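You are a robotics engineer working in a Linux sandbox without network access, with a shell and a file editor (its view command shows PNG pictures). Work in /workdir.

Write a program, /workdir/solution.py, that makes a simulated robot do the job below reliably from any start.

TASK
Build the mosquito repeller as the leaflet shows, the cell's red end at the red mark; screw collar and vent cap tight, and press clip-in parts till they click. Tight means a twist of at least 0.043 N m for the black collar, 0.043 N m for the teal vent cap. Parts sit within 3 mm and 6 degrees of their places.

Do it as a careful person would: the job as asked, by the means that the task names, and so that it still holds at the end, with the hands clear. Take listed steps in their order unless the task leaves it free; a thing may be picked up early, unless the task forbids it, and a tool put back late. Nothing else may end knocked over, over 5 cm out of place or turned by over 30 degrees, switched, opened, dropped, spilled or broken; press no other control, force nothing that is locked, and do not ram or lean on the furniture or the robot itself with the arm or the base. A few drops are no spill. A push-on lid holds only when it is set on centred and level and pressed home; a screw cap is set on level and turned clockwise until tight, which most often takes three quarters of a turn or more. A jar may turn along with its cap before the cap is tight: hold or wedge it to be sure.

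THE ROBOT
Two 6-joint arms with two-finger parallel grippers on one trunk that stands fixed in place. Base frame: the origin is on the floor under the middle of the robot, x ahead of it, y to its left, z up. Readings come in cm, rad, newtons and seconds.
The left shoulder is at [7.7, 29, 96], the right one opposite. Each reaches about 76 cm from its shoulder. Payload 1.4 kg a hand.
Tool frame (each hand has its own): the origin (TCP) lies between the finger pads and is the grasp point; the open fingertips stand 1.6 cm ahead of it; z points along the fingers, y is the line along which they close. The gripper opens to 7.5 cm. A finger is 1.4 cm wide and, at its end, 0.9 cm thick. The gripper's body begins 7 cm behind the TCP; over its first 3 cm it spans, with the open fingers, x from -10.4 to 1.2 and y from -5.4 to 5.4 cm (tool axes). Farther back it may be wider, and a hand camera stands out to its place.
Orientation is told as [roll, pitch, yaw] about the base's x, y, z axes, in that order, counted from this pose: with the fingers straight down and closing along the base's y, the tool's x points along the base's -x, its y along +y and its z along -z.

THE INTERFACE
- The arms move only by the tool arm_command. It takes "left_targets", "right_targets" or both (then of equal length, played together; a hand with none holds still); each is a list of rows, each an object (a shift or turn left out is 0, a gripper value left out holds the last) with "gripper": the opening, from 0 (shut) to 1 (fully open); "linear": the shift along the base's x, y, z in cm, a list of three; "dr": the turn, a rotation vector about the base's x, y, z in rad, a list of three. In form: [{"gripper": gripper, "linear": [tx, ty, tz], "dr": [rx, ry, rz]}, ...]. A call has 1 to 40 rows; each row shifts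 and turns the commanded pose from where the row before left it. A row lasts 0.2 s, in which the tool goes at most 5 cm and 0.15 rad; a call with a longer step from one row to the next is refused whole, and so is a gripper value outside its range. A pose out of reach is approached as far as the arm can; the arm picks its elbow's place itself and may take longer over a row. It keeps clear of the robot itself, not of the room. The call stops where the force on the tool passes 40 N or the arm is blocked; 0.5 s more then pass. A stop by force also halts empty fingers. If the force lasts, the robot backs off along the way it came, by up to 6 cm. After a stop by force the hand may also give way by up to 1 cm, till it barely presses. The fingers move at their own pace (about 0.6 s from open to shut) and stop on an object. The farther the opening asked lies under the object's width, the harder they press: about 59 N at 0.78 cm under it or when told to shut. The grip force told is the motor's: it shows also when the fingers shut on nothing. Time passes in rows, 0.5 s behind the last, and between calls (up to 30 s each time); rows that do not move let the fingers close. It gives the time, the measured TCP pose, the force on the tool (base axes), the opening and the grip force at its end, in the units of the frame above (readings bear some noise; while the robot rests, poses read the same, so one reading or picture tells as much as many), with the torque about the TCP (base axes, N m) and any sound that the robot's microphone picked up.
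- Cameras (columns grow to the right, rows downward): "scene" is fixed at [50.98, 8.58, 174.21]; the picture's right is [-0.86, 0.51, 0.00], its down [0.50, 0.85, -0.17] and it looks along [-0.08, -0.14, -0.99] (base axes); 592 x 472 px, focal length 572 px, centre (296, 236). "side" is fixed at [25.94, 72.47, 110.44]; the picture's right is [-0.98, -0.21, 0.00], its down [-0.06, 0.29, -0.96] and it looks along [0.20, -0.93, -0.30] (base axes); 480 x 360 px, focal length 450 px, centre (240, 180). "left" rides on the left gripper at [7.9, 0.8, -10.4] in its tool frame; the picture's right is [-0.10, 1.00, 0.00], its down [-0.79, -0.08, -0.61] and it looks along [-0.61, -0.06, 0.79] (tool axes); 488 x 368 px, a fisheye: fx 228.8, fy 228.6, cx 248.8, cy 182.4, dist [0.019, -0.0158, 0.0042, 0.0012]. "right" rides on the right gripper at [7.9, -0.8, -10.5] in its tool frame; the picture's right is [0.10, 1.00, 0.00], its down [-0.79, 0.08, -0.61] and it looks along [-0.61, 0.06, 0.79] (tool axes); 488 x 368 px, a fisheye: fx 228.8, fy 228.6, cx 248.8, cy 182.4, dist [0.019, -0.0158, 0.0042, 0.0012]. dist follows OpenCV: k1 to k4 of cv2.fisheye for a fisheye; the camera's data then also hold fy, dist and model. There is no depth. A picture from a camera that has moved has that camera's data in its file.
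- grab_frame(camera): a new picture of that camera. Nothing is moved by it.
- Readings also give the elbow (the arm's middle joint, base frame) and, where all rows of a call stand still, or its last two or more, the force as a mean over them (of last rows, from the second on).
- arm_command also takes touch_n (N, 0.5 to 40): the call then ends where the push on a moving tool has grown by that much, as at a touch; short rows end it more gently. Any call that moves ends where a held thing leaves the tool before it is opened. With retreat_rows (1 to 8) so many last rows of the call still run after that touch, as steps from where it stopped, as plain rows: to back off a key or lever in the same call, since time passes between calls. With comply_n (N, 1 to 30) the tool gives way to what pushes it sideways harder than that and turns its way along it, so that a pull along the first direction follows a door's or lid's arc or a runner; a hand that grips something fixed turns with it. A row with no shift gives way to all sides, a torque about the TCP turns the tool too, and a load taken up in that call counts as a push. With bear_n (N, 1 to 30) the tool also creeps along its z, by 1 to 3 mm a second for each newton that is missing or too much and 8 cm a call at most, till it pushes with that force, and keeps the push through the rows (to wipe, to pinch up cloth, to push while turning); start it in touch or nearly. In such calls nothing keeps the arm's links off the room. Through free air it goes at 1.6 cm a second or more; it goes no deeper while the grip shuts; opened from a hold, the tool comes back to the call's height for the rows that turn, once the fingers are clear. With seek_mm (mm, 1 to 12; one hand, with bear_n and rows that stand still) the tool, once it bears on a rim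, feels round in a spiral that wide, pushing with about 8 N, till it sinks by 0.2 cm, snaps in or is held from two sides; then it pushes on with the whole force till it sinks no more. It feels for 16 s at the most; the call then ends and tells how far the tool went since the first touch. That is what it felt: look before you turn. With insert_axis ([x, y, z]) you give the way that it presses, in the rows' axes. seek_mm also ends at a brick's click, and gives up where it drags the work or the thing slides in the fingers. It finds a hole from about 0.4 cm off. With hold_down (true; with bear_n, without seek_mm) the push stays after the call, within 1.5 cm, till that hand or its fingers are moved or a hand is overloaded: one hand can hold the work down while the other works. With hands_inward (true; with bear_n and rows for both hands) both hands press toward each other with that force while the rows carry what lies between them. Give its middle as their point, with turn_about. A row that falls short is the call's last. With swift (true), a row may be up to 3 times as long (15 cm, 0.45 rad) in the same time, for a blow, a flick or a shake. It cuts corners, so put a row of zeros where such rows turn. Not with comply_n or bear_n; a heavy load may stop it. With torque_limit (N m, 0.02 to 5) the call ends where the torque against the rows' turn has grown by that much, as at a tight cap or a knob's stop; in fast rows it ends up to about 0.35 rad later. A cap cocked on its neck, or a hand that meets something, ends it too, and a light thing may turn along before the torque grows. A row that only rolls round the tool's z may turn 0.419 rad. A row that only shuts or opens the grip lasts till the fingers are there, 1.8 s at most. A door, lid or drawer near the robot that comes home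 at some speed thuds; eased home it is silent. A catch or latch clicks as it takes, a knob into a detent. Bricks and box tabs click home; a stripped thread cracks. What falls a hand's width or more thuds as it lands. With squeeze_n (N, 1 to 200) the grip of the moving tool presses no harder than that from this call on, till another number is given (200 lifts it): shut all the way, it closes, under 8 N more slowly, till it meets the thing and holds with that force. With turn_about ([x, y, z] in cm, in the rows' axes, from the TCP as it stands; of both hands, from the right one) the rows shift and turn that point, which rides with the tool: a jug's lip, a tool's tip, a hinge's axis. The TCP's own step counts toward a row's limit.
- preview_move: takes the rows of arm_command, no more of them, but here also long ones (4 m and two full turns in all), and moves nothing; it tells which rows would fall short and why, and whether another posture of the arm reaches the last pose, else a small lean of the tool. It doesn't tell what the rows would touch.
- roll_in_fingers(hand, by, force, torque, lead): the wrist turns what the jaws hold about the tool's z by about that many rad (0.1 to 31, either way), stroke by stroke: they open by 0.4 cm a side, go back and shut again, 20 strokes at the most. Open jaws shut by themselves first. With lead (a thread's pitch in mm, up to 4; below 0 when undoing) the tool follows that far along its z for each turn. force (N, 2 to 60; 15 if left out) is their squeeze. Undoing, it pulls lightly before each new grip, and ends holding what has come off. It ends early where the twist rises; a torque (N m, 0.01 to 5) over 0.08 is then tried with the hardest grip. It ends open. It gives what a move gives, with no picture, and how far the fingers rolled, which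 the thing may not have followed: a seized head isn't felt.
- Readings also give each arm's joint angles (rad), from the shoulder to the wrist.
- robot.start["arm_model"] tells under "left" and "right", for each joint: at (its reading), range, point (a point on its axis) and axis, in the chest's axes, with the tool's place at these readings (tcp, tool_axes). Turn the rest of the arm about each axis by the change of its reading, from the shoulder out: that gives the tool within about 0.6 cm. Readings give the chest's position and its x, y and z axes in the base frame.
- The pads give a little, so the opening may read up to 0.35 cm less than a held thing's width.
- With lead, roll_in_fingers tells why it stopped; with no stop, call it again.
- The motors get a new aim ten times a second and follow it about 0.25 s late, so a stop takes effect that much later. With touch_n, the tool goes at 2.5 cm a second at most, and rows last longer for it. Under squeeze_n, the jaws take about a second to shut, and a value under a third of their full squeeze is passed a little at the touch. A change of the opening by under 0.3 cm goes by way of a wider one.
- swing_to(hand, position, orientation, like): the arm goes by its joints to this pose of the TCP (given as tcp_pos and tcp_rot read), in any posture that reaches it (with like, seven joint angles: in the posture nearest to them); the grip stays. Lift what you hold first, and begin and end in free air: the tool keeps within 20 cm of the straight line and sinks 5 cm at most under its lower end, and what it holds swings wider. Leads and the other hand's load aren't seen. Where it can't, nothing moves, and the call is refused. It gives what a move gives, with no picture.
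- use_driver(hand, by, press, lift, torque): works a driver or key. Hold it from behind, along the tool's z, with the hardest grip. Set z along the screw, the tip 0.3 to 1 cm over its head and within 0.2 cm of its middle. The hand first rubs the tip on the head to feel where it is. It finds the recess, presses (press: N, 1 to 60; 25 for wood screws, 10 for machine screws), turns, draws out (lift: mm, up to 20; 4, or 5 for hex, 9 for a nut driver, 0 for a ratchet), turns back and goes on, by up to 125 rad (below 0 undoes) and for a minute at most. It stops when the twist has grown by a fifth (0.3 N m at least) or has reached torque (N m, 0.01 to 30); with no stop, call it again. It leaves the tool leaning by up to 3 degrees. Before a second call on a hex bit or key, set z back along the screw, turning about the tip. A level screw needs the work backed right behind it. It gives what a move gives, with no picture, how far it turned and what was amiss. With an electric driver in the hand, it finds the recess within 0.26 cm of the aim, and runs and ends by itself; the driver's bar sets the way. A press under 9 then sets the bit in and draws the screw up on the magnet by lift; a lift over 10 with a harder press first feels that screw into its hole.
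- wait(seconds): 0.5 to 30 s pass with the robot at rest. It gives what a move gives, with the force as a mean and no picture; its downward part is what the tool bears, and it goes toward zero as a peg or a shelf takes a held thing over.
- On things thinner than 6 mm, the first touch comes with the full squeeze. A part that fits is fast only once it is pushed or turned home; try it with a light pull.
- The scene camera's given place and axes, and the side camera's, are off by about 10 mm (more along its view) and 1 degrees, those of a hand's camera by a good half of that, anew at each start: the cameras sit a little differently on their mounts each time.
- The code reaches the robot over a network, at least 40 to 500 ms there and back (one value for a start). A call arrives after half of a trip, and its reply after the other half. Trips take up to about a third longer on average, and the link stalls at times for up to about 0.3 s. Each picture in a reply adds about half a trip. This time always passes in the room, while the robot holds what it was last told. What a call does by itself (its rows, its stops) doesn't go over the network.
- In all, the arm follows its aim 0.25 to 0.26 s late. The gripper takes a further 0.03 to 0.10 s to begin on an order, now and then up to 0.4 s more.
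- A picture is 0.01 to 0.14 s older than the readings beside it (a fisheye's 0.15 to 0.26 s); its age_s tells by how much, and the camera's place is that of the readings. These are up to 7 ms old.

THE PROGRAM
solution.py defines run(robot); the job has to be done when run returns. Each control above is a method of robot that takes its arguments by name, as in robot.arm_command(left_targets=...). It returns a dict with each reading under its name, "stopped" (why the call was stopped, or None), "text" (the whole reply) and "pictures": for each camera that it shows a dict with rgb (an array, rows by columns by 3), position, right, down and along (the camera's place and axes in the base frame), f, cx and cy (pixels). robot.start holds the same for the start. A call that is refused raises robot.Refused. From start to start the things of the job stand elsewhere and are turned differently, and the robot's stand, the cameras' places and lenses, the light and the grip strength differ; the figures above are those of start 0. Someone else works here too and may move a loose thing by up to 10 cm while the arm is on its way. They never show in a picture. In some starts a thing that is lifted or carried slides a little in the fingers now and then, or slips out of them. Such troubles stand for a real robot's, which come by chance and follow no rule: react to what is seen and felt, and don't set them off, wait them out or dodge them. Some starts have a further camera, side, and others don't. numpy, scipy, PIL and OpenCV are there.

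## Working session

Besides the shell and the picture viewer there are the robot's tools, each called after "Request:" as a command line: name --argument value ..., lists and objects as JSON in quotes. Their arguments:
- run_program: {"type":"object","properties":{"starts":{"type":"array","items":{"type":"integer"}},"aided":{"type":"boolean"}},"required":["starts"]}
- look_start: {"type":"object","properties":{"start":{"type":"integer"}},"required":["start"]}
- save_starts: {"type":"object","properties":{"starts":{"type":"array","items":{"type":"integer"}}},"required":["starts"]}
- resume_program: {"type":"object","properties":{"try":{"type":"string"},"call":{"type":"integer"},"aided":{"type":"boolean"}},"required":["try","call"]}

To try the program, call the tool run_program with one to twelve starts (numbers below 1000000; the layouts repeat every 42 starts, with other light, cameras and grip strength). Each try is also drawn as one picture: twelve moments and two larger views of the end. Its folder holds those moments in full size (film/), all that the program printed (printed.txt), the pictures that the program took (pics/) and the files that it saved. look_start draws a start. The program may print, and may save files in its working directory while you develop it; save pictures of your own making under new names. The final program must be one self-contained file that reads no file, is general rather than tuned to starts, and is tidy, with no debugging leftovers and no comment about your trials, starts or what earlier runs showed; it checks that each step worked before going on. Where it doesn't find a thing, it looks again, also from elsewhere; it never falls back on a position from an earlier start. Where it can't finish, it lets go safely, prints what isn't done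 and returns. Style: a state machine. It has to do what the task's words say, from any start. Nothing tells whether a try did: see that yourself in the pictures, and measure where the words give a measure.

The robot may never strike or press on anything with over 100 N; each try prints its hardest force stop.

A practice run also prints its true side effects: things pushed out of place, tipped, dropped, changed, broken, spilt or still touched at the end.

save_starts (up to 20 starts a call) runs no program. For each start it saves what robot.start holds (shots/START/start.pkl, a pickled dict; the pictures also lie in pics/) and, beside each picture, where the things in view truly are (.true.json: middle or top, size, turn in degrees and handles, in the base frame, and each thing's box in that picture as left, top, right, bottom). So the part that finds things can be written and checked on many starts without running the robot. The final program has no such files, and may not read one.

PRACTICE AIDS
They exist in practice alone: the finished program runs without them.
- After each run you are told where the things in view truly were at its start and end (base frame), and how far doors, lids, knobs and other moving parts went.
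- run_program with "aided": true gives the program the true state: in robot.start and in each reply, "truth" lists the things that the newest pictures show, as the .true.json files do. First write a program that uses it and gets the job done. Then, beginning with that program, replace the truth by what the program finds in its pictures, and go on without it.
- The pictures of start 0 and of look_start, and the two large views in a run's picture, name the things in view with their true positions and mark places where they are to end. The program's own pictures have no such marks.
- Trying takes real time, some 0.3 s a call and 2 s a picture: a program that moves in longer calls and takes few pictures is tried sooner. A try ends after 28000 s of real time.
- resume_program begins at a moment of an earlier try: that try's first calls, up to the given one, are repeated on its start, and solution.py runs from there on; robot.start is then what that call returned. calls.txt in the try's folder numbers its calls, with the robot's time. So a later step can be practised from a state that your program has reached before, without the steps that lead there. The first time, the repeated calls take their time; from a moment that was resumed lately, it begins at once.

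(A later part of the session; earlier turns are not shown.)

Request:
run_program --starts '[338,339,340,341,342,343,344,345,347,349,350,351]' --aided true

```text
start 338: the program ran to its end; ended at 158 s after 69 calls; force stops 0; side effects: none; picture: runs/037_start338/film.png
truly, at the start (base frame, cm): weighted heater foot middle [41.9, 23.5, 76.6], turned -66.0 degrees; green heater cell middle [44.8, -18.5, 77.1], turned -90.0 degrees; amber refill middle [46.0, -5.7, 79.1], turned -90.0 degrees; beige wick middle [46.0, -12.0, 79.4], turned -90.0 degrees; teal cell cover middle [33.3, -18.5, 76.8], turned -90.0 degrees; white wick holder middle [26.1, 0.1, 75.8], turned 94.0 degrees; black collar middle [32.8, -25.1, 76.1], turned 96.0 degrees; white heater shell middle [46.8, 1.4, 80.1], turned -124.0 degrees; brown heating ring middle [30.4, 23.9, 76.1], turned -168.0 degrees; teal vent cap middle [35.0, 8.4, 77.1], turned 0.0 degrees; orange button cap middle [30.1, 18.6, 75.8], turned 86.0 degrees; green lamp lens middle [38.2, -28.5, 75.8], turned 55.0 degrees; mosquito repeller leaflet middle [61.5, 2.0, 88.3], turned -90.0 degrees; grey parts pad middle [38.8, -7.5, 75.7], turned -90.0 degrees
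truly, at the end (base frame, cm): weighted heater foot middle [41.9, 23.5, 76.6], turned -66.0 degrees; green heater cell middle [44.8, -18.5, 77.1], turned -90.0 degrees; amber refill middle [46.0, -5.7, 79.1], turned -90.0 degrees; beige wick middle [46.0, -12.0, 79.4], turned -90.0 degrees; teal cell cover middle [33.3, -18.5, 76.8], turned -90.0 degrees; white wick holder middle [26.1, 0.1, 75.8], turned 94.0 degrees; black collar middle [32.8, -25.1, 76.1], turned 96.0 degrees; white heater shell middle [46.8, 1.4, 80.1], turned -124.0 degrees; brown heating ring middle [30.4, 23.9, 76.1], turned -168.0 degrees; teal vent cap middle [35.0, 8.4, 77.1], turned 0.0 degrees; orange button cap middle [30.1, 18.6, 75.8], turned 86.0 degrees; green lamp lens middle [38.2, -28.5, 75.8], turned 55.0 degrees; grey parts pad middle [38.8, -7.5, 75.7], turned -90.0 degrees; mosquito repeller leaflet middle [61.5, 2.0, 88.3], turned -90.0 degrees

start 339: the program ran to its end; ended at 116 s after 45 calls; force stops 0; side effects: none; picture: runs/037_start339/film.png
truly, at the start (base frame, cm): weighted heater foot middle [56.0, 18.1, 76.6], turned -162.0 degrees; green heater cell middle [59.8, -23.5, 77.1], turned -90.0 degrees; amber refill middle [59.1, -9.8, 79.1], turned -167.0 degrees; beige wick middle [61.0, -17.0, 79.4], turned -90.0 degrees; teal cell cover middle [56.3, -35.1, 75.9], turned 133.0 degrees; white wick holder middle [44.1, 10.9, 75.7], turned 30.0 degrees; black collar middle [50.6, -18.9, 77.5], turned 158.0 degrees; white heater shell middle [60.4, 1.7, 80.1], turned -141.0 degrees; brown heating ring middle [53.8, -10.7, 77.1], turned -90.0 degrees; teal vent cap middle [50.8, 4.8, 76.2], turned -25.0 degrees; orange button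 cap middle [46.3, -10.7, 76.6], turned -90.0 degrees; green lamp lens middle [40.6, -23.6, 75.6], turned -90.0 degrees
truly, at the end (base frame, cm): weighted heater foot middle [56.0, 18.1, 76.6], turned -162.0 degrees; green heater cell middle [59.8, -23.5, 77.1], turned -90.0 degrees; amber refill middle [59.1, -9.8, 79.1], turned -167.0 degrees; beige wick middle [61.0, -17.0, 79.4], turned -90.0 degrees; teal cell cover middle [56.3, -35.1, 75.9], turned 133.0 degrees; white wick holder middle [44.1, 10.9, 75.7], turned 30.0 degrees; black collar middle [50.6, -18.9, 77.5], turned 158.0 degrees; white heater shell middle [60.4, 1.7, 80.1], turned -141.0 degrees; brown heating ring middle [53.8, -10.7, 77.1], turned -90.0 degrees; teal vent cap middle [50.8, 4.8, 76.2], turned -25.0 degrees; orange button cap middle [46.3, -10.7, 76.6], turned -90.0 degrees; green lamp lens middle [40.6, -23.6, 75.6], turned -90.0 degrees; grey parts pad middle [53.8, -12.5, 75.7], turned -90.0 degrees; mosquito repeller leaflet middle [76.5, -3.0, 88.3], turned -90.0 degrees

start 340: the program ran to its end; ended at 96 s after 33 calls; force stops 0; side effects: none; picture: runs/037_start340/film.png
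truly, at the start (base frame, cm): weighted heater foot middle [50.0, 11.3, 76.6], turned -90.0 degrees; green heater cell middle [54.8, -28.5, 77.1], turned -90.0 degrees; amber refill middle [43.3, -8.1, 79.1], turned 118.0 degrees; beige wick middle [56.0, -22.0, 79.4], turned -90.0 degrees; teal cell cover middle [48.8, -39.4, 75.9], turned -1.0 degrees; white wick holder middle [57.7, 6.4, 75.7], turned -56.0 degrees; black collar middle [44.9, -21.6, 77.5], turned -11.0 degrees; white heater shell middle [55.2, -8.8, 80.1], turned -101.0 degrees; brown heating ring middle [57.4, -0.5, 76.1], turned -170.0 degrees; teal vent cap middle [47.0, -1.4, 77.0], turned 7.0 degrees; orange button cap middle [41.3, -15.7, 76.6], turned -90.0 degrees; green lamp lens middle [36.7, -19.1, 75.8], turned -133.0 degrees; grey parts pad middle [48.8, -17.5, 75.7], turned -90.0 degrees
truly, at the end (base frame, cm): weighted heater foot middle [50.0, 11.3, 76.6], turned -90.0 degrees; green heater cell middle [54.8, -28.5, 77.1], turned -90.0 degrees; amber refill middle [43.3, -8.1, 79.1], turned 118.0 degrees; beige wick middle [56.0, -22.0, 79.4], turned -90.0 degrees; teal cell cover middle [48.8, -39.4, 75.9], turned -1.0 degrees; white wick holder middle [57.7, 6.4, 75.7], turned -56.0 degrees; black collar middle [44.9, -21.6, 77.5], turned -11.0 degrees; white heater shell middle [55.2, -8.8, 80.1], turned -101.0 degrees; brown heating ring middle [57.4, -0.5, 76.1], turned -170.0 degrees; teal vent cap middle [47.0, -1.4, 77.0], turned 7.0 degrees; orange button cap middle [41.3, -15.7, 76.6], turned -90.0 degrees; green lamp lens middle [36.7, -19.1, 75.8], turned -133.0 degrees; grey parts pad middle [48.8, -17.5, 75.7], turned -90.0 degrees; mosquito repeller leaflet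 middle [71.5, -8.0, 88.3], turned -90.0 degrees

start 341: the program ran to its end; ended at 152 s after 58 calls; force stops 0; side effects: none; picture: runs/037_start341/film.png
truly, at the start (base frame, cm): weighted heater foot middle [41.3, 23.0, 76.6], turned -173.0 degrees; green heater cell middle [49.8, -18.5, 77.1], turned -90.0 degrees; amber refill middle [44.7, 13.3, 76.5], turned -1.0 degrees; beige wick middle [51.0, -12.0, 79.4], turned -90.0 degrees; teal cell cover middle [32.4, -20.5, 76.1], turned 17.0 degrees; white wick holder middle [36.3, 2.3, 76.5], turned -90.0 degrees; black collar middle [52.4, -25.0, 76.3], turned -178.0 degrees; white heater shell middle [52.1, 10.2, 78.7], turned -167.0 degrees; brown heating ring middle [43.8, -5.7, 77.1], turned -90.0 degrees; teal vent cap middle [33.2, -5.1, 77.6], turned -121.0 degrees; orange button cap middle [36.6, 10.8, 75.8], turned -87.0 degrees; green lamp lens middle [37.5, -27.7, 75.8], turned -171.0 degrees; grey parts pad middle [43.8, -7.5, 75.7], turned -90.0 degrees; mosquito repeller leaflet middle [66.5, 2.0, 88.3], turned -90.0 degrees
truly, at the end (base frame, cm): weighted heater foot middle [46.3, 26.0, 76.6], turned -173.0 degrees; green heater cell middle [49.8, -18.5, 77.1], turned -90.0 degrees; amber refill middle [44.7, 13.3, 76.5], turned -1.0 degrees; beige wick middle [51.0, -12.0, 79.4], turned -90.0 degrees; teal cell cover middle [32.4, -20.5, 76.1], turned 17.0 degrees; white wick holder middle [36.3, 2.3, 76.5], turned -90.0 degrees; black collar middle [52.4, -25.0, 76.3], turned -178.0 degrees; white heater shell middle [52.1, 10.2, 78.7], turned -167.0 degrees; brown heating ring middle [43.8, -5.7, 77.1], turned -90.0 degrees; teal vent cap middle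 [33.2, -5.1, 77.6], turned -121.0 degrees; orange button cap middle [36.6, 10.8, 75.8], turned -87.0 degrees; green lamp lens middle [37.5, -27.7, 75.8], turned -171.0 degrees; mosquito repeller leaflet middle [66.5, 2.0, 88.3], turned -90.0 degrees; grey parts pad middle [43.8, -7.5, 75.7], turned -90.0 degrees; big white box middle [88.6, 8.7, 81.2], turned -91.0 degrees

start 342: the program ran to its end; ended at 89 s after 33 calls; force stops 0; side effects: none; picture: runs/037_start342/film.png
truly, at the start (base frame, cm): weighted heater foot middle [42.1, 10.3, 76.6], turned -89.0 degrees; green heater cell middle [44.8, -28.5, 77.1], turned -90.0 degrees; amber refill middle [40.6, -15.5, 79.1], turned -20.0 degrees; beige wick middle [46.0, -22.0, 79.4], turned -90.0 degrees; teal cell cover middle [32.3, -38.2, 75.9], turned 80.0 degrees; white wick holder middle [41.3, -1.8, 75.7], turned -166.0 degrees; black collar middle [46.7, -34.4, 76.1], turned 7.0 degrees; white heater shell middle [30.0, -7.4, 80.1], turned 34.0 degrees; brown heating ring middle [30.7, 8.5, 76.1], turned -9.0 degrees; teal vent cap middle [47.6, -2.0, 77.2], turned 168.0 degrees; orange button cap middle [29.7, 0.9, 75.8], turned 150.0 degrees; green lamp lens middle [41.4, -38.4, 75.8], turned -65.0 degrees; grey parts pad middle [38.8, -17.5, 75.7], turned -90.0 degrees; mosquito repeller leaflet middle [61.5, -8.0, 88.3], turned -90.0 degrees
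truly, at the end (base frame, cm): weighted heater foot middle [42.1, 10.3, 76.6], turned -89.0 degrees; green heater cell middle [44.8, -28.5, 77.1], turned -90.0 degrees; amber refill middle [40.6, -15.5, 79.1], turned -20.0 degrees; beige wick middle [46.0, -22.0, 79.4], turned -90.0 degrees; teal cell cover middle [32.3, -38.2, 75.9], turned 80.0 degrees; white wick holder middle [41.3, -1.8, 75.7], turned -166.0 degrees; black collar middle [46.7, -34.4, 76.1], turned 7.0 degrees; white heater shell middle [30.0, -7.4, 80.1], turned 34.0 degrees; brown heating ring middle [30.7, 8.5, 76.1], turned -9.0 degrees; teal vent cap middle [47.6, -2.0, 77.2], turned 168.0 degrees; orange button cap middle [29.7, 0.9, 75.8], turned 150.0 degrees; green lamp lens middle [41.4, -38.4, 75.8], turned -65.0 degrees; mosquito repeller leaflet middle [61.5, -8.0, 88.3], turned -90.0 degrees; grey parts pad middle [38.8, -17.5, 75.7], turned -90.0 degrees; big white box middle [83.6, -1.3, 81.2], turned -91.0 degrees; black comb middle [82.6, -0.2, 75.5], turned -95.0 degrees

start 343: the program ran to its end; ended at 91 s after 33 calls; force stops 0; side effects: none; picture: runs/037_start343/film.png
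truly, at the start (base frame, cm): weighted heater foot middle [40.6, 17.2, 76.6], turned -179.0 degrees; green heater cell middle [49.8, -23.5, 77.1], turned -90.0 degrees; amber refill middle [43.9, -3.1, 79.1], turned -65.0 degrees; beige wick middle [51.0, -17.0, 79.4], turned -90.0 degrees; teal cell cover middle [31.3, -26.0, 76.6], turned -52.0 degrees; white wick holder middle [35.2, 3.0, 75.7], turned 39.0 degrees; black collar middle [45.7, -33.1, 76.1], turned -179.0 degrees; white heater shell middle [36.8, -9.6, 80.1], turned -161.0 degrees; brown heating ring middle [51.6, 4.1, 76.1], turned 163.0 degrees; teal vent cap middle [44.7, -9.0, 77.6], turned 1.0 degrees; orange button cap middle [52.9, 18.6, 75.8], turned 32.0 degrees; green lamp lens middle [48.7, -27.7, 75.8], turned -26.0 degrees; grey parts pad middle [43.8, -12.5, 75.7], turned -90.0 degrees; mosquito repeller leaflet middle [66.5, -3.0, 88.3], turned -90.0 degrees
truly, at the end (base frame, cm): weighted heater foot middle [40.6, 17.2, 76.6], turned -179.0 degrees; green heater cell middle [49.8, -23.5, 77.1], turned -90.0 degrees; amber refill middle [43.9, -3.1, 79.1], turned -65.0 degrees; beige wick middle [51.0, -17.0, 79.4], turned -90.0 degrees; teal cell cover middle [31.3, -26.0, 76.6], turned -52.0 degrees; white wick holder middle [35.2, 3.0, 75.7], turned 39.0 degrees; black collar middle [45.7, -33.1, 76.1], turned -179.0 degrees; white heater shell middle [36.8, -9.6, 80.1], turned -161.0 degrees; brown heating ring middle [51.6, 4.1, 76.1], turned 163.0 degrees; teal vent cap middle [44.7, -9.0, 77.6], turned 1.0 degrees; orange button cap middle [52.9, 18.6, 75.8], turned 32.0 degrees; green lamp lens middle [48.7, -27.7, 75.8], turned -26.0 degrees; grey parts pad middle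 [43.8, -12.5, 75.7], turned -90.0 degrees; mosquito repeller leaflet middle [66.5, -3.0, 88.3], turned -90.0 degrees

start 344: the program ran to its end; ended at 56 s after 26 calls; force stops 0; side effects: none; picture: runs/037_start344/film.png
truly, at the start (base frame, cm): weighted heater foot middle [41.7, 28.5, 76.6], turned 78.0 degrees; green heater cell middle [44.8, -13.5, 77.1], turned -90.0 degrees; amber refill middle [30.0, 17.0, 77.7], turned -171.0 degrees; beige wick middle [46.0, -7.0, 79.4], turned -90.0 degrees; teal cell cover middle [38.3, -25.4, 75.9], turned 30.0 degrees; white wick holder middle [46.9, 14.9, 75.7], turned 144.0 degrees; black collar middle [27.4, -21.4, 76.1], turned 53.0 degrees; white heater shell middle [30.8, 7.3, 80.1], turned -137.0 degrees; brown heating ring middle [38.8, -0.7, 77.1], turned -90.0 degrees; teal vent cap middle [45.8, 1.0, 77.6], turned 31.0 degrees; orange button cap middle [31.3, -0.7, 76.6], turned -90.0 degrees; green lamp lens middle [31.3, -17.4, 76.6], turned 114.0 degrees; grey parts pad middle [38.8, -2.5, 75.7], turned -90.0 degrees; mosquito repeller leaflet middle [61.5, 7.0, 88.3], turned -90.0 degrees
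truly, at the end (base frame, cm): weighted heater foot middle [41.7, 28.5, 76.6], turned 78.0 degrees; green heater cell middle [44.8, -13.5, 77.1], turned -90.0 degrees; amber refill middle [30.0, 17.0, 77.7], turned -171.0 degrees; beige wick middle [46.0, -7.0, 79.4], turned -90.0 degrees; teal cell cover middle [38.3, -25.4, 75.9], turned 30.0 degrees; white wick holder middle [46.9, 14.9, 75.7], turned 144.0 degrees; black collar middle [27.4, -21.4, 76.1], turned 53.0 degrees; white heater shell middle [30.8, 7.3, 80.1], turned -137.0 degrees; brown heating ring middle [38.8, -0.7, 77.1], turned -90.0 degrees; teal vent cap middle [45.8, 1.0, 77.6], turned 31.0 degrees; orange button cap middle [31.3, -0.7, 76.6], turned -90.0 degrees; green lamp lens middle [31.3, -17.4, 76.6], turned 114.0 degrees; mosquito repeller leaflet middle [61.5, 7.0, 88.3], turned -90.0 degrees; grey parts pad middle [38.8, -2.5, 75.7], turned -90.0 degrees

start 345: the program ran to its end; ended at 191 s after 70 calls; force stops 0; side effects: none; picture: runs/037_start345/film.png
truly, at the start (base frame, cm): weighted heater foot middle [37.1, 27.6, 76.6], turned 157.0 degrees; green heater cell middle [49.8, -13.5, 77.1], turned -90.0 degrees; amber refill middle [49.7, 26.9, 77.7], turned -17.0 degrees; beige wick middle [51.0, -7.0, 79.4], turned -90.0 degrees; teal cell cover middle [38.3, -13.5, 76.8], turned -90.0 degrees; white wick holder middle [52.5, 18.7, 75.7], turned 158.0 degrees; black collar middle [36.1, -20.7, 76.1], turned 172.0 degrees; white heater shell middle [49.6, 3.7, 80.1], turned -156.0 degrees; brown heating ring middle [35.0, 13.4, 76.3], turned -149.0 degrees; teal vent cap middle [42.9, 13.3, 77.1], turned -30.0 degrees; orange button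 cap middle [49.1, 15.3, 75.8], turned -21.0 degrees; green lamp lens middle [39.2, -24.7, 75.8], turned 120.0 degrees; grey parts pad middle [43.8, -2.5, 75.7], turned -90.0 degrees; mosquito repeller leaflet middle [66.5, 7.0, 88.3], turned -90.0 degrees
truly, at the end (base frame, cm): weighted heater foot middle [37.1, 27.6, 76.6], turned 157.0 degrees; green heater cell middle [49.8, -13.5, 77.1], turned -90.0 degrees; amber refill middle [49.7, 26.9, 77.7], turned -17.0 degrees; beige wick middle [51.0, -7.0, 79.4], turned -90.0 degrees; teal cell cover middle [38.3, -13.5, 76.8], turned -90.0 degrees; white wick holder middle [52.5, 18.7, 75.7], turned 158.0 degrees; black collar middle [36.1, -20.7, 76.1], turned 172.0 degrees; white heater shell middle [49.6, 3.7, 80.1], turned -156.0 degrees; brown heating ring middle [35.0, 13.4, 76.3], turned -149.0 degrees; teal vent cap middle [42.9, 13.3, 77.1], turned -30.0 degrees; orange button cap middle [49.1, 15.3, 75.8], turned -21.0 degrees; green lamp lens middle [39.2, -24.7, 75.8], turned 120.0 degrees; grey parts pad middle [43.8, -2.5, 75.7], turned -90.0 degrees; mosquito repeller leaflet middle [66.5, 7.0, 88.3], turned -90.0 degrees; big white box middle [88.6, 13.7, 81.2], turned -91.0 degrees

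start 347: the program ran to its end; ended at 76 s after 32 calls; force stops 0; side effects: none; picture: runs/037_start347/film.png
truly, at the start (base frame, cm): weighted heater foot middle [42.5, 18.4, 76.6], turned -100.0 degrees; green heater cell middle [44.8, -18.5, 77.1], turned -90.0 degrees; amber refill middle [28.2, 4.8, 79.1], turned -44.0 degrees; beige wick middle [46.0, -12.0, 79.4], turned -90.0 degrees; teal cell cover middle [42.1, -27.5, 75.9], turned 114.0 degrees; white wick holder middle [28.8, 13.3, 75.7], turned 178.0 degrees; black collar middle [30.4, -26.3, 76.1], turned 33.0 degrees; white heater shell middle [30.3, 19.6, 78.7], turned -24.0 degrees; brown heating ring middle [38.8, -5.7, 77.1], turned -90.0 degrees; teal vent cap middle [36.0, 5.2, 77.6], turned 88.0 degrees; orange button cap middle [40.9, 9.1, 75.8], turned -5.0 degrees; green lamp lens middle [34.9, -26.0, 75.8], turned -175.0 degrees; grey parts pad middle [38.8, -7.5, 75.7], turned -90.0 degrees; mosquito repeller leaflet middle [61.5, 2.0, 88.3], turned -90.0 degrees
truly, at the end (base frame, cm): weighted heater foot middle [42.5, 18.4, 76.6], turned -100.0 degrees; green heater cell middle [44.8, -18.5, 77.1], turned -90.0 degrees; amber refill middle [28.2, 4.8, 79.1], turned -44.0 degrees; beige wick middle [46.0, -12.0, 79.4], turned -90.0 degrees; teal cell cover middle [42.1, -27.5, 75.9], turned 114.0 degrees; white wick holder middle [28.8, 13.3, 75.7], turned 178.0 degrees; black collar middle [30.4, -26.3, 76.1], turned 33.0 degrees; white heater shell middle [30.3, 19.6, 78.7], turned -24.0 degrees; brown heating ring middle [38.8, -5.7, 77.1], turned -90.0 degrees; teal vent cap middle [36.0, 5.2, 77.6], turned 88.0 degrees; orange button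 cap middle [40.9, 9.1, 75.8], turned -5.0 degrees; green lamp lens middle [34.9, -26.0, 75.8], turned -175.0 degrees; grey parts pad middle [38.8, -7.5, 75.7], turned -90.0 degrees; mosquito repeller leaflet middle [61.5, 2.0, 88.3], turned -90.0 degrees; pale pouch with a shower cap middle [78.6, 5.1, 75.9]; white tube of body lotion middle [79.0, 0.5, 76.0], turned -91.0 degrees

start 349: the program ran to its end; ended at 109 s after 45 calls; force stops 0; side effects: none; picture: runs/037_start349/film.png
truly, at the start (base frame, cm): weighted heater foot middle [36.0, 21.3, 76.6], turned -91.0 degrees; green heater cell middle [49.8, -18.5, 77.1], turned -90.0 degrees; amber refill middle [46.7, 10.8, 76.5], turned 112.0 degrees; beige wick middle [51.0, -12.0, 79.4], turned -90.0 degrees; teal cell cover middle [36.6, -28.7, 75.9], turned -115.0 degrees; white wick holder middle [36.3, 2.3, 76.5], turned -90.0 degrees; black collar middle [50.6, -25.2, 76.1], turned -115.0 degrees; white heater shell middle [47.3, 19.0, 78.7], turned -54.0 degrees; brown heating ring middle [35.5, 10.0, 76.1], turned 1.0 degrees; teal vent cap middle [49.5, 0.0, 77.6], turned -80.0 degrees; orange button cap middle [36.3, -5.7, 76.6], turned -90.0 degrees; green lamp lens middle [31.8, -10.9, 75.8], turned 163.0 degrees; grey parts pad middle [43.8, -7.5, 75.7], turned -90.0 degrees; mosquito repeller leaflet middle [66.5, 2.0, 88.3], turned -90.0 degrees
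truly, at the end (base frame, cm): weighted heater foot middle [36.0, 21.3, 76.6], turned -91.0 degrees; green heater cell middle [49.8, -18.5, 77.1], turned -90.0 degrees; amber refill middle [46.7, 10.8, 76.5], turned 112.0 degrees; beige wick middle [51.0, -12.0, 79.4], turned -90.0 degrees; teal cell cover middle [36.6, -28.7, 75.9], turned -115.0 degrees; white wick holder middle [36.3, 2.3, 76.5], turned -90.0 degrees; black collar middle [50.6, -25.2, 76.1], turned -115.0 degrees; white heater shell middle [47.3, 19.0, 78.7], turned -54.0 degrees; brown heating ring middle [35.5, 10.0, 76.1], turned 1.0 degrees; teal vent cap middle [49.5, 0.0, 77.6], turned -80.0 degrees; orange button cap middle [36.3, -5.7, 76.6], turned -90.0 degrees; green lamp lens middle [31.8, -10.9, 75.8], turned 163.0 degrees; mosquito repeller leaflet middle [66.5, 2.0, 88.3], turned -90.0 degrees; grey parts pad middle [43.8, -7.5, 75.7], turned -90.0 degrees; big white box middle [88.6, 8.7, 81.2], turned -91.0 degrees

start 350: the program ran to its end; ended at 92 s after 33 calls; force stops 0; side effects: none; picture: runs/037_start350/film.png
truly, at the start (base frame, cm): weighted heater foot middle [50.1, 14.0, 76.6], turned 22.0 degrees; green heater cell middle [54.8, -23.5, 77.1], turned -90.0 degrees; amber refill middle [53.5, -10.0, 79.1], turned -12.0 degrees; beige wick middle [56.0, -17.0, 79.4], turned -90.0 degrees; teal cell cover middle [43.3, -23.5, 76.8], turned -90.0 degrees; white wick holder middle [35.5, -3.9, 75.8], turned -87.0 degrees; black collar middle [46.5, -29.9, 76.1], turned -108.0 degrees; white heater shell middle [56.0, -2.7, 80.1], turned -90.0 degrees; brown heating ring middle [48.8, -10.7, 77.1], turned -90.0 degrees; teal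 vent cap middle [48.3, -2.7, 77.6], turned -90.0 degrees; orange button cap middle [41.3, -10.7, 76.6], turned -90.0 degrees; green lamp lens middle [40.5, -31.7, 75.8], turned 98.0 degrees; grey parts pad middle [48.8, -12.5, 75.7], turned -90.0 degrees
truly, at the end (base frame, cm): weighted heater foot middle [50.1, 14.0, 76.6], turned 22.0 degrees; green heater cell middle [54.8, -23.5, 77.1], turned -90.0 degrees; amber refill middle [53.5, -10.0, 79.1], turned -12.0 degrees; beige wick middle [56.0, -17.0, 79.4], turned -90.0 degrees; teal cell cover middle [43.3, -23.5, 76.8], turned -90.0 degrees; white wick holder middle [35.5, -3.9, 75.8], turned -87.0 degrees; black collar middle [46.5, -29.9, 76.1], turned -108.0 degrees; white heater shell middle [56.0, -2.7, 80.1], turned -90.0 degrees; brown heating ring middle [48.8, -10.7, 77.1], turned -90.0 degrees; teal vent cap middle [48.3, -2.7, 77.6], turned -90.0 degrees; orange button cap middle [41.3, -10.7, 76.6], turned -90.0 degrees; green lamp lens middle [40.5, -31.7, 75.8], turned 98.0 degrees; grey parts pad middle [48.8, -12.5, 75.7], turned -90.0 degrees; mosquito repeller leaflet middle [71.2, -4.9, 88.3], turned -90.0 degrees

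start 351: the program ran to its end; ended at 155 s after 70 calls; force stops 0; side effects: none; picture: runs/037_start351/film.png
truly, at the start (base frame, cm): weighted heater foot middle [48.6, 23.9, 76.6], turned 2.0 degrees; green heater cell middle [54.8, -18.5, 77.1], turned -90.0 degrees; amber refill middle [46.6, 12.3, 76.5], turned -155.0 degrees; beige wick middle [56.0, -12.0, 79.4], turned -90.0 degrees; teal cell cover middle [43.3, -18.5, 76.8], turned -90.0 degrees; white wick holder middle [41.3, 2.3, 76.5], turned -90.0 degrees; black collar middle [41.4, -27.4, 76.1], turned 126.0 degrees; white heater shell middle [57.1, -4.1, 80.1], turned 66.0 degrees; brown heating ring middle [48.8, -5.7, 77.1], turned -90.0 degrees; teal vent cap middle [38.5, -5.8, 77.6], turned 141.0 degrees; orange button cap middle [42.0, 9.4, 75.9], turned 3.0 degrees; green lamp lens middle [41.5, -25.0, 75.8], turned -149.0 degrees; grey parts pad middle [48.8, -7.5, 75.7], turned -90.0 degrees
truly, at the end (base frame, cm): weighted heater foot middle [48.6, 23.9, 76.6], turned 2.0 degrees; green heater cell middle [54.8, -18.5, 77.1], turned -90.0 degrees; amber refill middle [46.6, 12.3, 76.5], turned -155.0 degrees; beige wick middle [56.0, -12.0, 79.4], turned -90.0 degrees; teal cell cover middle [43.3, -18.5, 76.8], turned -90.0 degrees; white wick holder middle [41.3, 2.3, 76.5], turned -90.0 degrees; black collar middle [41.4, -27.4, 76.1], turned 126.0 degrees; white heater shell middle [57.1, -4.1, 80.1], turned 66.0 degrees; brown heating ring middle [48.8, -5.7, 77.1], turned -90.0 degrees; teal vent cap middle [38.5, -5.8, 77.6], turned 141.0 degrees; orange button cap middle [42.0, 9.4, 75.9], turned 3.0 degrees; green lamp lens middle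 [41.5, -25.0, 75.8], turned -149.0 degrees; grey parts pad middle [48.8, -7.5, 75.7], turned -90.0 degrees; mosquito repeller leaflet middle [71.5, 2.0, 88.3], turned -90.0 degrees; pale pouch with a shower cap middle [88.6, 5.1, 75.9]; white tube of body lotion middle [89.0, 0.5, 76.0], turned -91.0 degrees
```

```bash
cd /workdir; for d in runs/037_*; do s=${d##*start}; echo "== $((s%42))"; cut -c1-110 $d/log.txt | grep -v "^FIND \[\]\|^END \[\]"; done
```

```text
== 2
  search foot 1.01 [1.2 2.7 0.3] tilt 0/0 yaw -66/-66.0
  search ring 0.43 [-0.2 2.1 -0.2] tilt 0/0 yaw -167/-168.0
  search holder 0.55 [-1.7 -1.8 0.1] tilt 90/68 yaw -99/94.0
INSPECT holder 26
  search holder 0.74 [-0.3 -1.2 -0.1] tilt 66/68 yaw -178/94.0
  search holder 0.74 [-0.7 -0.4 0.1] tilt 66/68 yaw -176/94.0
  search holder 0.79 [-0.6 -0.4 0.2] tilt 66/68 yaw -175/94.0
INSPECT ring 44
  search ring 0.66 [0.3 0.7 -0.4] tilt 0/0 yaw -168/-168.0
  search ring 0.70 [0.1 0.5 -0.1] tilt 0/0 yaw 12/-168.0
  search ring 0.72 [0.0 0.4 0.2] tilt 0/0 yaw 12/-168.0
INSPECT cap 62
  search cap 0.79 [-0.2 0.7 0.2] tilt 24/24 yaw -135/0.0
== 3
INSPECT lens 26
  search lens 0.65 [-0.5 0.2 0.4] tilt 66/68 yaw -171/-90.0
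  search lens 0.42 [-4.2 1.9 0.4] tilt 66/68 yaw -82/-90.0
  search lens 0.34 [-5.9 -0.7 0.3] tilt 66/68 yaw -5/-90.0
END ['lens']
== 4
INSPECT cap 26
  search cap 0.77 [-0.0 0.3 1.1] tilt 22/22 yaw -68/7.0
== 5
  search cover 1.15 [0.0 -0.4 0.7] tilt 26/35 yaw 18/17.0
  search collar 0.87 [1.2 332.0 12.0] tilt 0/90 yaw -63/-178.0
INSPECT cover 26
  search cover 1.11 [-0.7 -0.7 -1.5] tilt 0/35 yaw 17/17.0
INSPECT refill 33
  search refill 0.81 [-0.2 0.1 0.0] tilt 90/90 yaw 179/-1.0
INSPECT collar 40
  search collar 0.45 [6.8 329.6 -0.3] tilt 90/90 yaw 88/-178.0
  search collar 0.42 [-10.5 331.5 -2.0] tilt 0/90 yaw -34/-178.0
  search collar 0.45 [-9.3 331.3 6.1] tilt 3/90 yaw -50/-178.0
== 6
  search button 0.62 [0.9 -1.3 0.6] tilt 66/0 yaw 117/150.0
INSPECT cap 26
  search cap 0.80 [-0.2 -0.1 1.4] tilt 29/28 yaw -52/168.0
== 7
  search shell 0.53 [-0.1 -0.1 0.1] tilt 0/0 yaw 27/-161.0
INSPECT cover 26
  search cover 0.77 [-0.8 0.4 1.1] tilt 13/12 yaw -53/-52.0
== 8
== 9
  search foot 0.85 [0.8 3.2 0.1] tilt 0/0 yaw 157/157.0
  search ring 0.45 [-1.5 3.1 1.0] tilt 90/33 yaw 45/-149.0
INSPECT button 26
  search button 0.80 [0.8 -0.3 0.0] tilt 180/180 yaw 170/-21.0
INSPECT ring 32
  search ring 0.35 [-0.1 2.4 1.4] tilt 85/33 yaw 40/-149.0
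  search ring 0.27 [2.3 0.4 2.5] tilt 86/33 yaw -102/-149.0
  search ring 0.32 [-1.6 0.9 1.2] tilt 90/33 yaw -22/-149.0
INSPECT cap 51
  search cap 0.72 [0.1 -0.7 0.3] tilt 26/26 yaw -102/-30.0
  search cap 0.69 [-0.2 -0.3 0.6] tilt 26/26 yaw -14/-30.0
  search cap 0.77 [0.0 -0.3 0.4] tilt 25/26 yaw -82/-30.0
END ['ring']
== 11
  search button 0.67 [2.7 2.6 0.5] tilt 66/64 yaw -166/-5.0
INSPECT button 26
  search button 0.81 [0.2 0.9 1.5] tilt 63/64 yaw 19/-5.0
== 13
INSPECT refill 26
  search refill 0.70 [-0.4 0.5 0.2] tilt 90/90 yaw 112/112.0
  search refill 0.57 [-0.5 0.3 0.3] tilt 91/90 yaw 112/112.0
  search refill 0.69 [-0.4 0.3 0.2] tilt 90/90 yaw 112/112.0
== 14
INSPECT holder 26
  search holder 0.81 [-0.7 0.0 0.2] tilt 90/90 yaw -1/-87.0
== 15
  search button 0.72 [-0.0 1.8 -0.4] tilt 66/90 yaw 99/3.0
INSPECT lens 26
  search lens 0.83 [0.0 0.1 0.0] tilt 180/180 yaw -38/-149.0
INSPECT button 33
  search button 0.57 [0.2 -0.2 -0.4] tilt 66/90 yaw 97/3.0
  search button 0.53 [-0.3 1.9 -1.2] tilt 0/90 yaw 34/3.0
  search button 0.44 [-0.5 1.7 -1.2] tilt 0/90 yaw 44/3.0
INSPECT refill 52
  search refill 0.73 [0.2 1.1 0.1] tilt 90/90 yaw -155/-155.0
  search refill 0.69 [0.4 0.7 0.1] tilt 90/90 yaw -155/-155.0
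  search refill 0.66 [0.4 0.6 0.0] tilt 90/90 yaw -155/-155.0
```

```bash
cd /workdir; ls; wc -l src/*.py; ls runs | tail -30; nproc; free -g
```

```text
build.py
dev
mont.py
pics
runs
shots
solution.py
src
src_v023
start0
tru.py
v
   121 src/a_geometry.py
   278 src/b_arm.py
   181 src/c_shapes.py
   241 src/d_vision.py
    62 src/e_room.py
   244 src/f_hand.py
    61 src/g_parts.py
   190 src/h_find.py
   276 src/i_plan.py
   191 src/j_bench.py
   483 src/k_job.py
  2328 total
026_start86
026_start89
027_start145
028_start145
029_start120
029_start162
029_start204
029_start246
029_start288
029_start36
029_start78
030_start288
031_start288
032_start288
033_start288
034_start288
035_start288
036_start288
037_start338
037_start339
037_start340
037_start341
037_start342
037_start343
037_start344
037_start345
037_start347
037_start349
037_start350
037_start351
2
               total        used        free      shared  buff/cache   available
Mem:               3           0           3           0           0           3
Swap:              0           0           0
```

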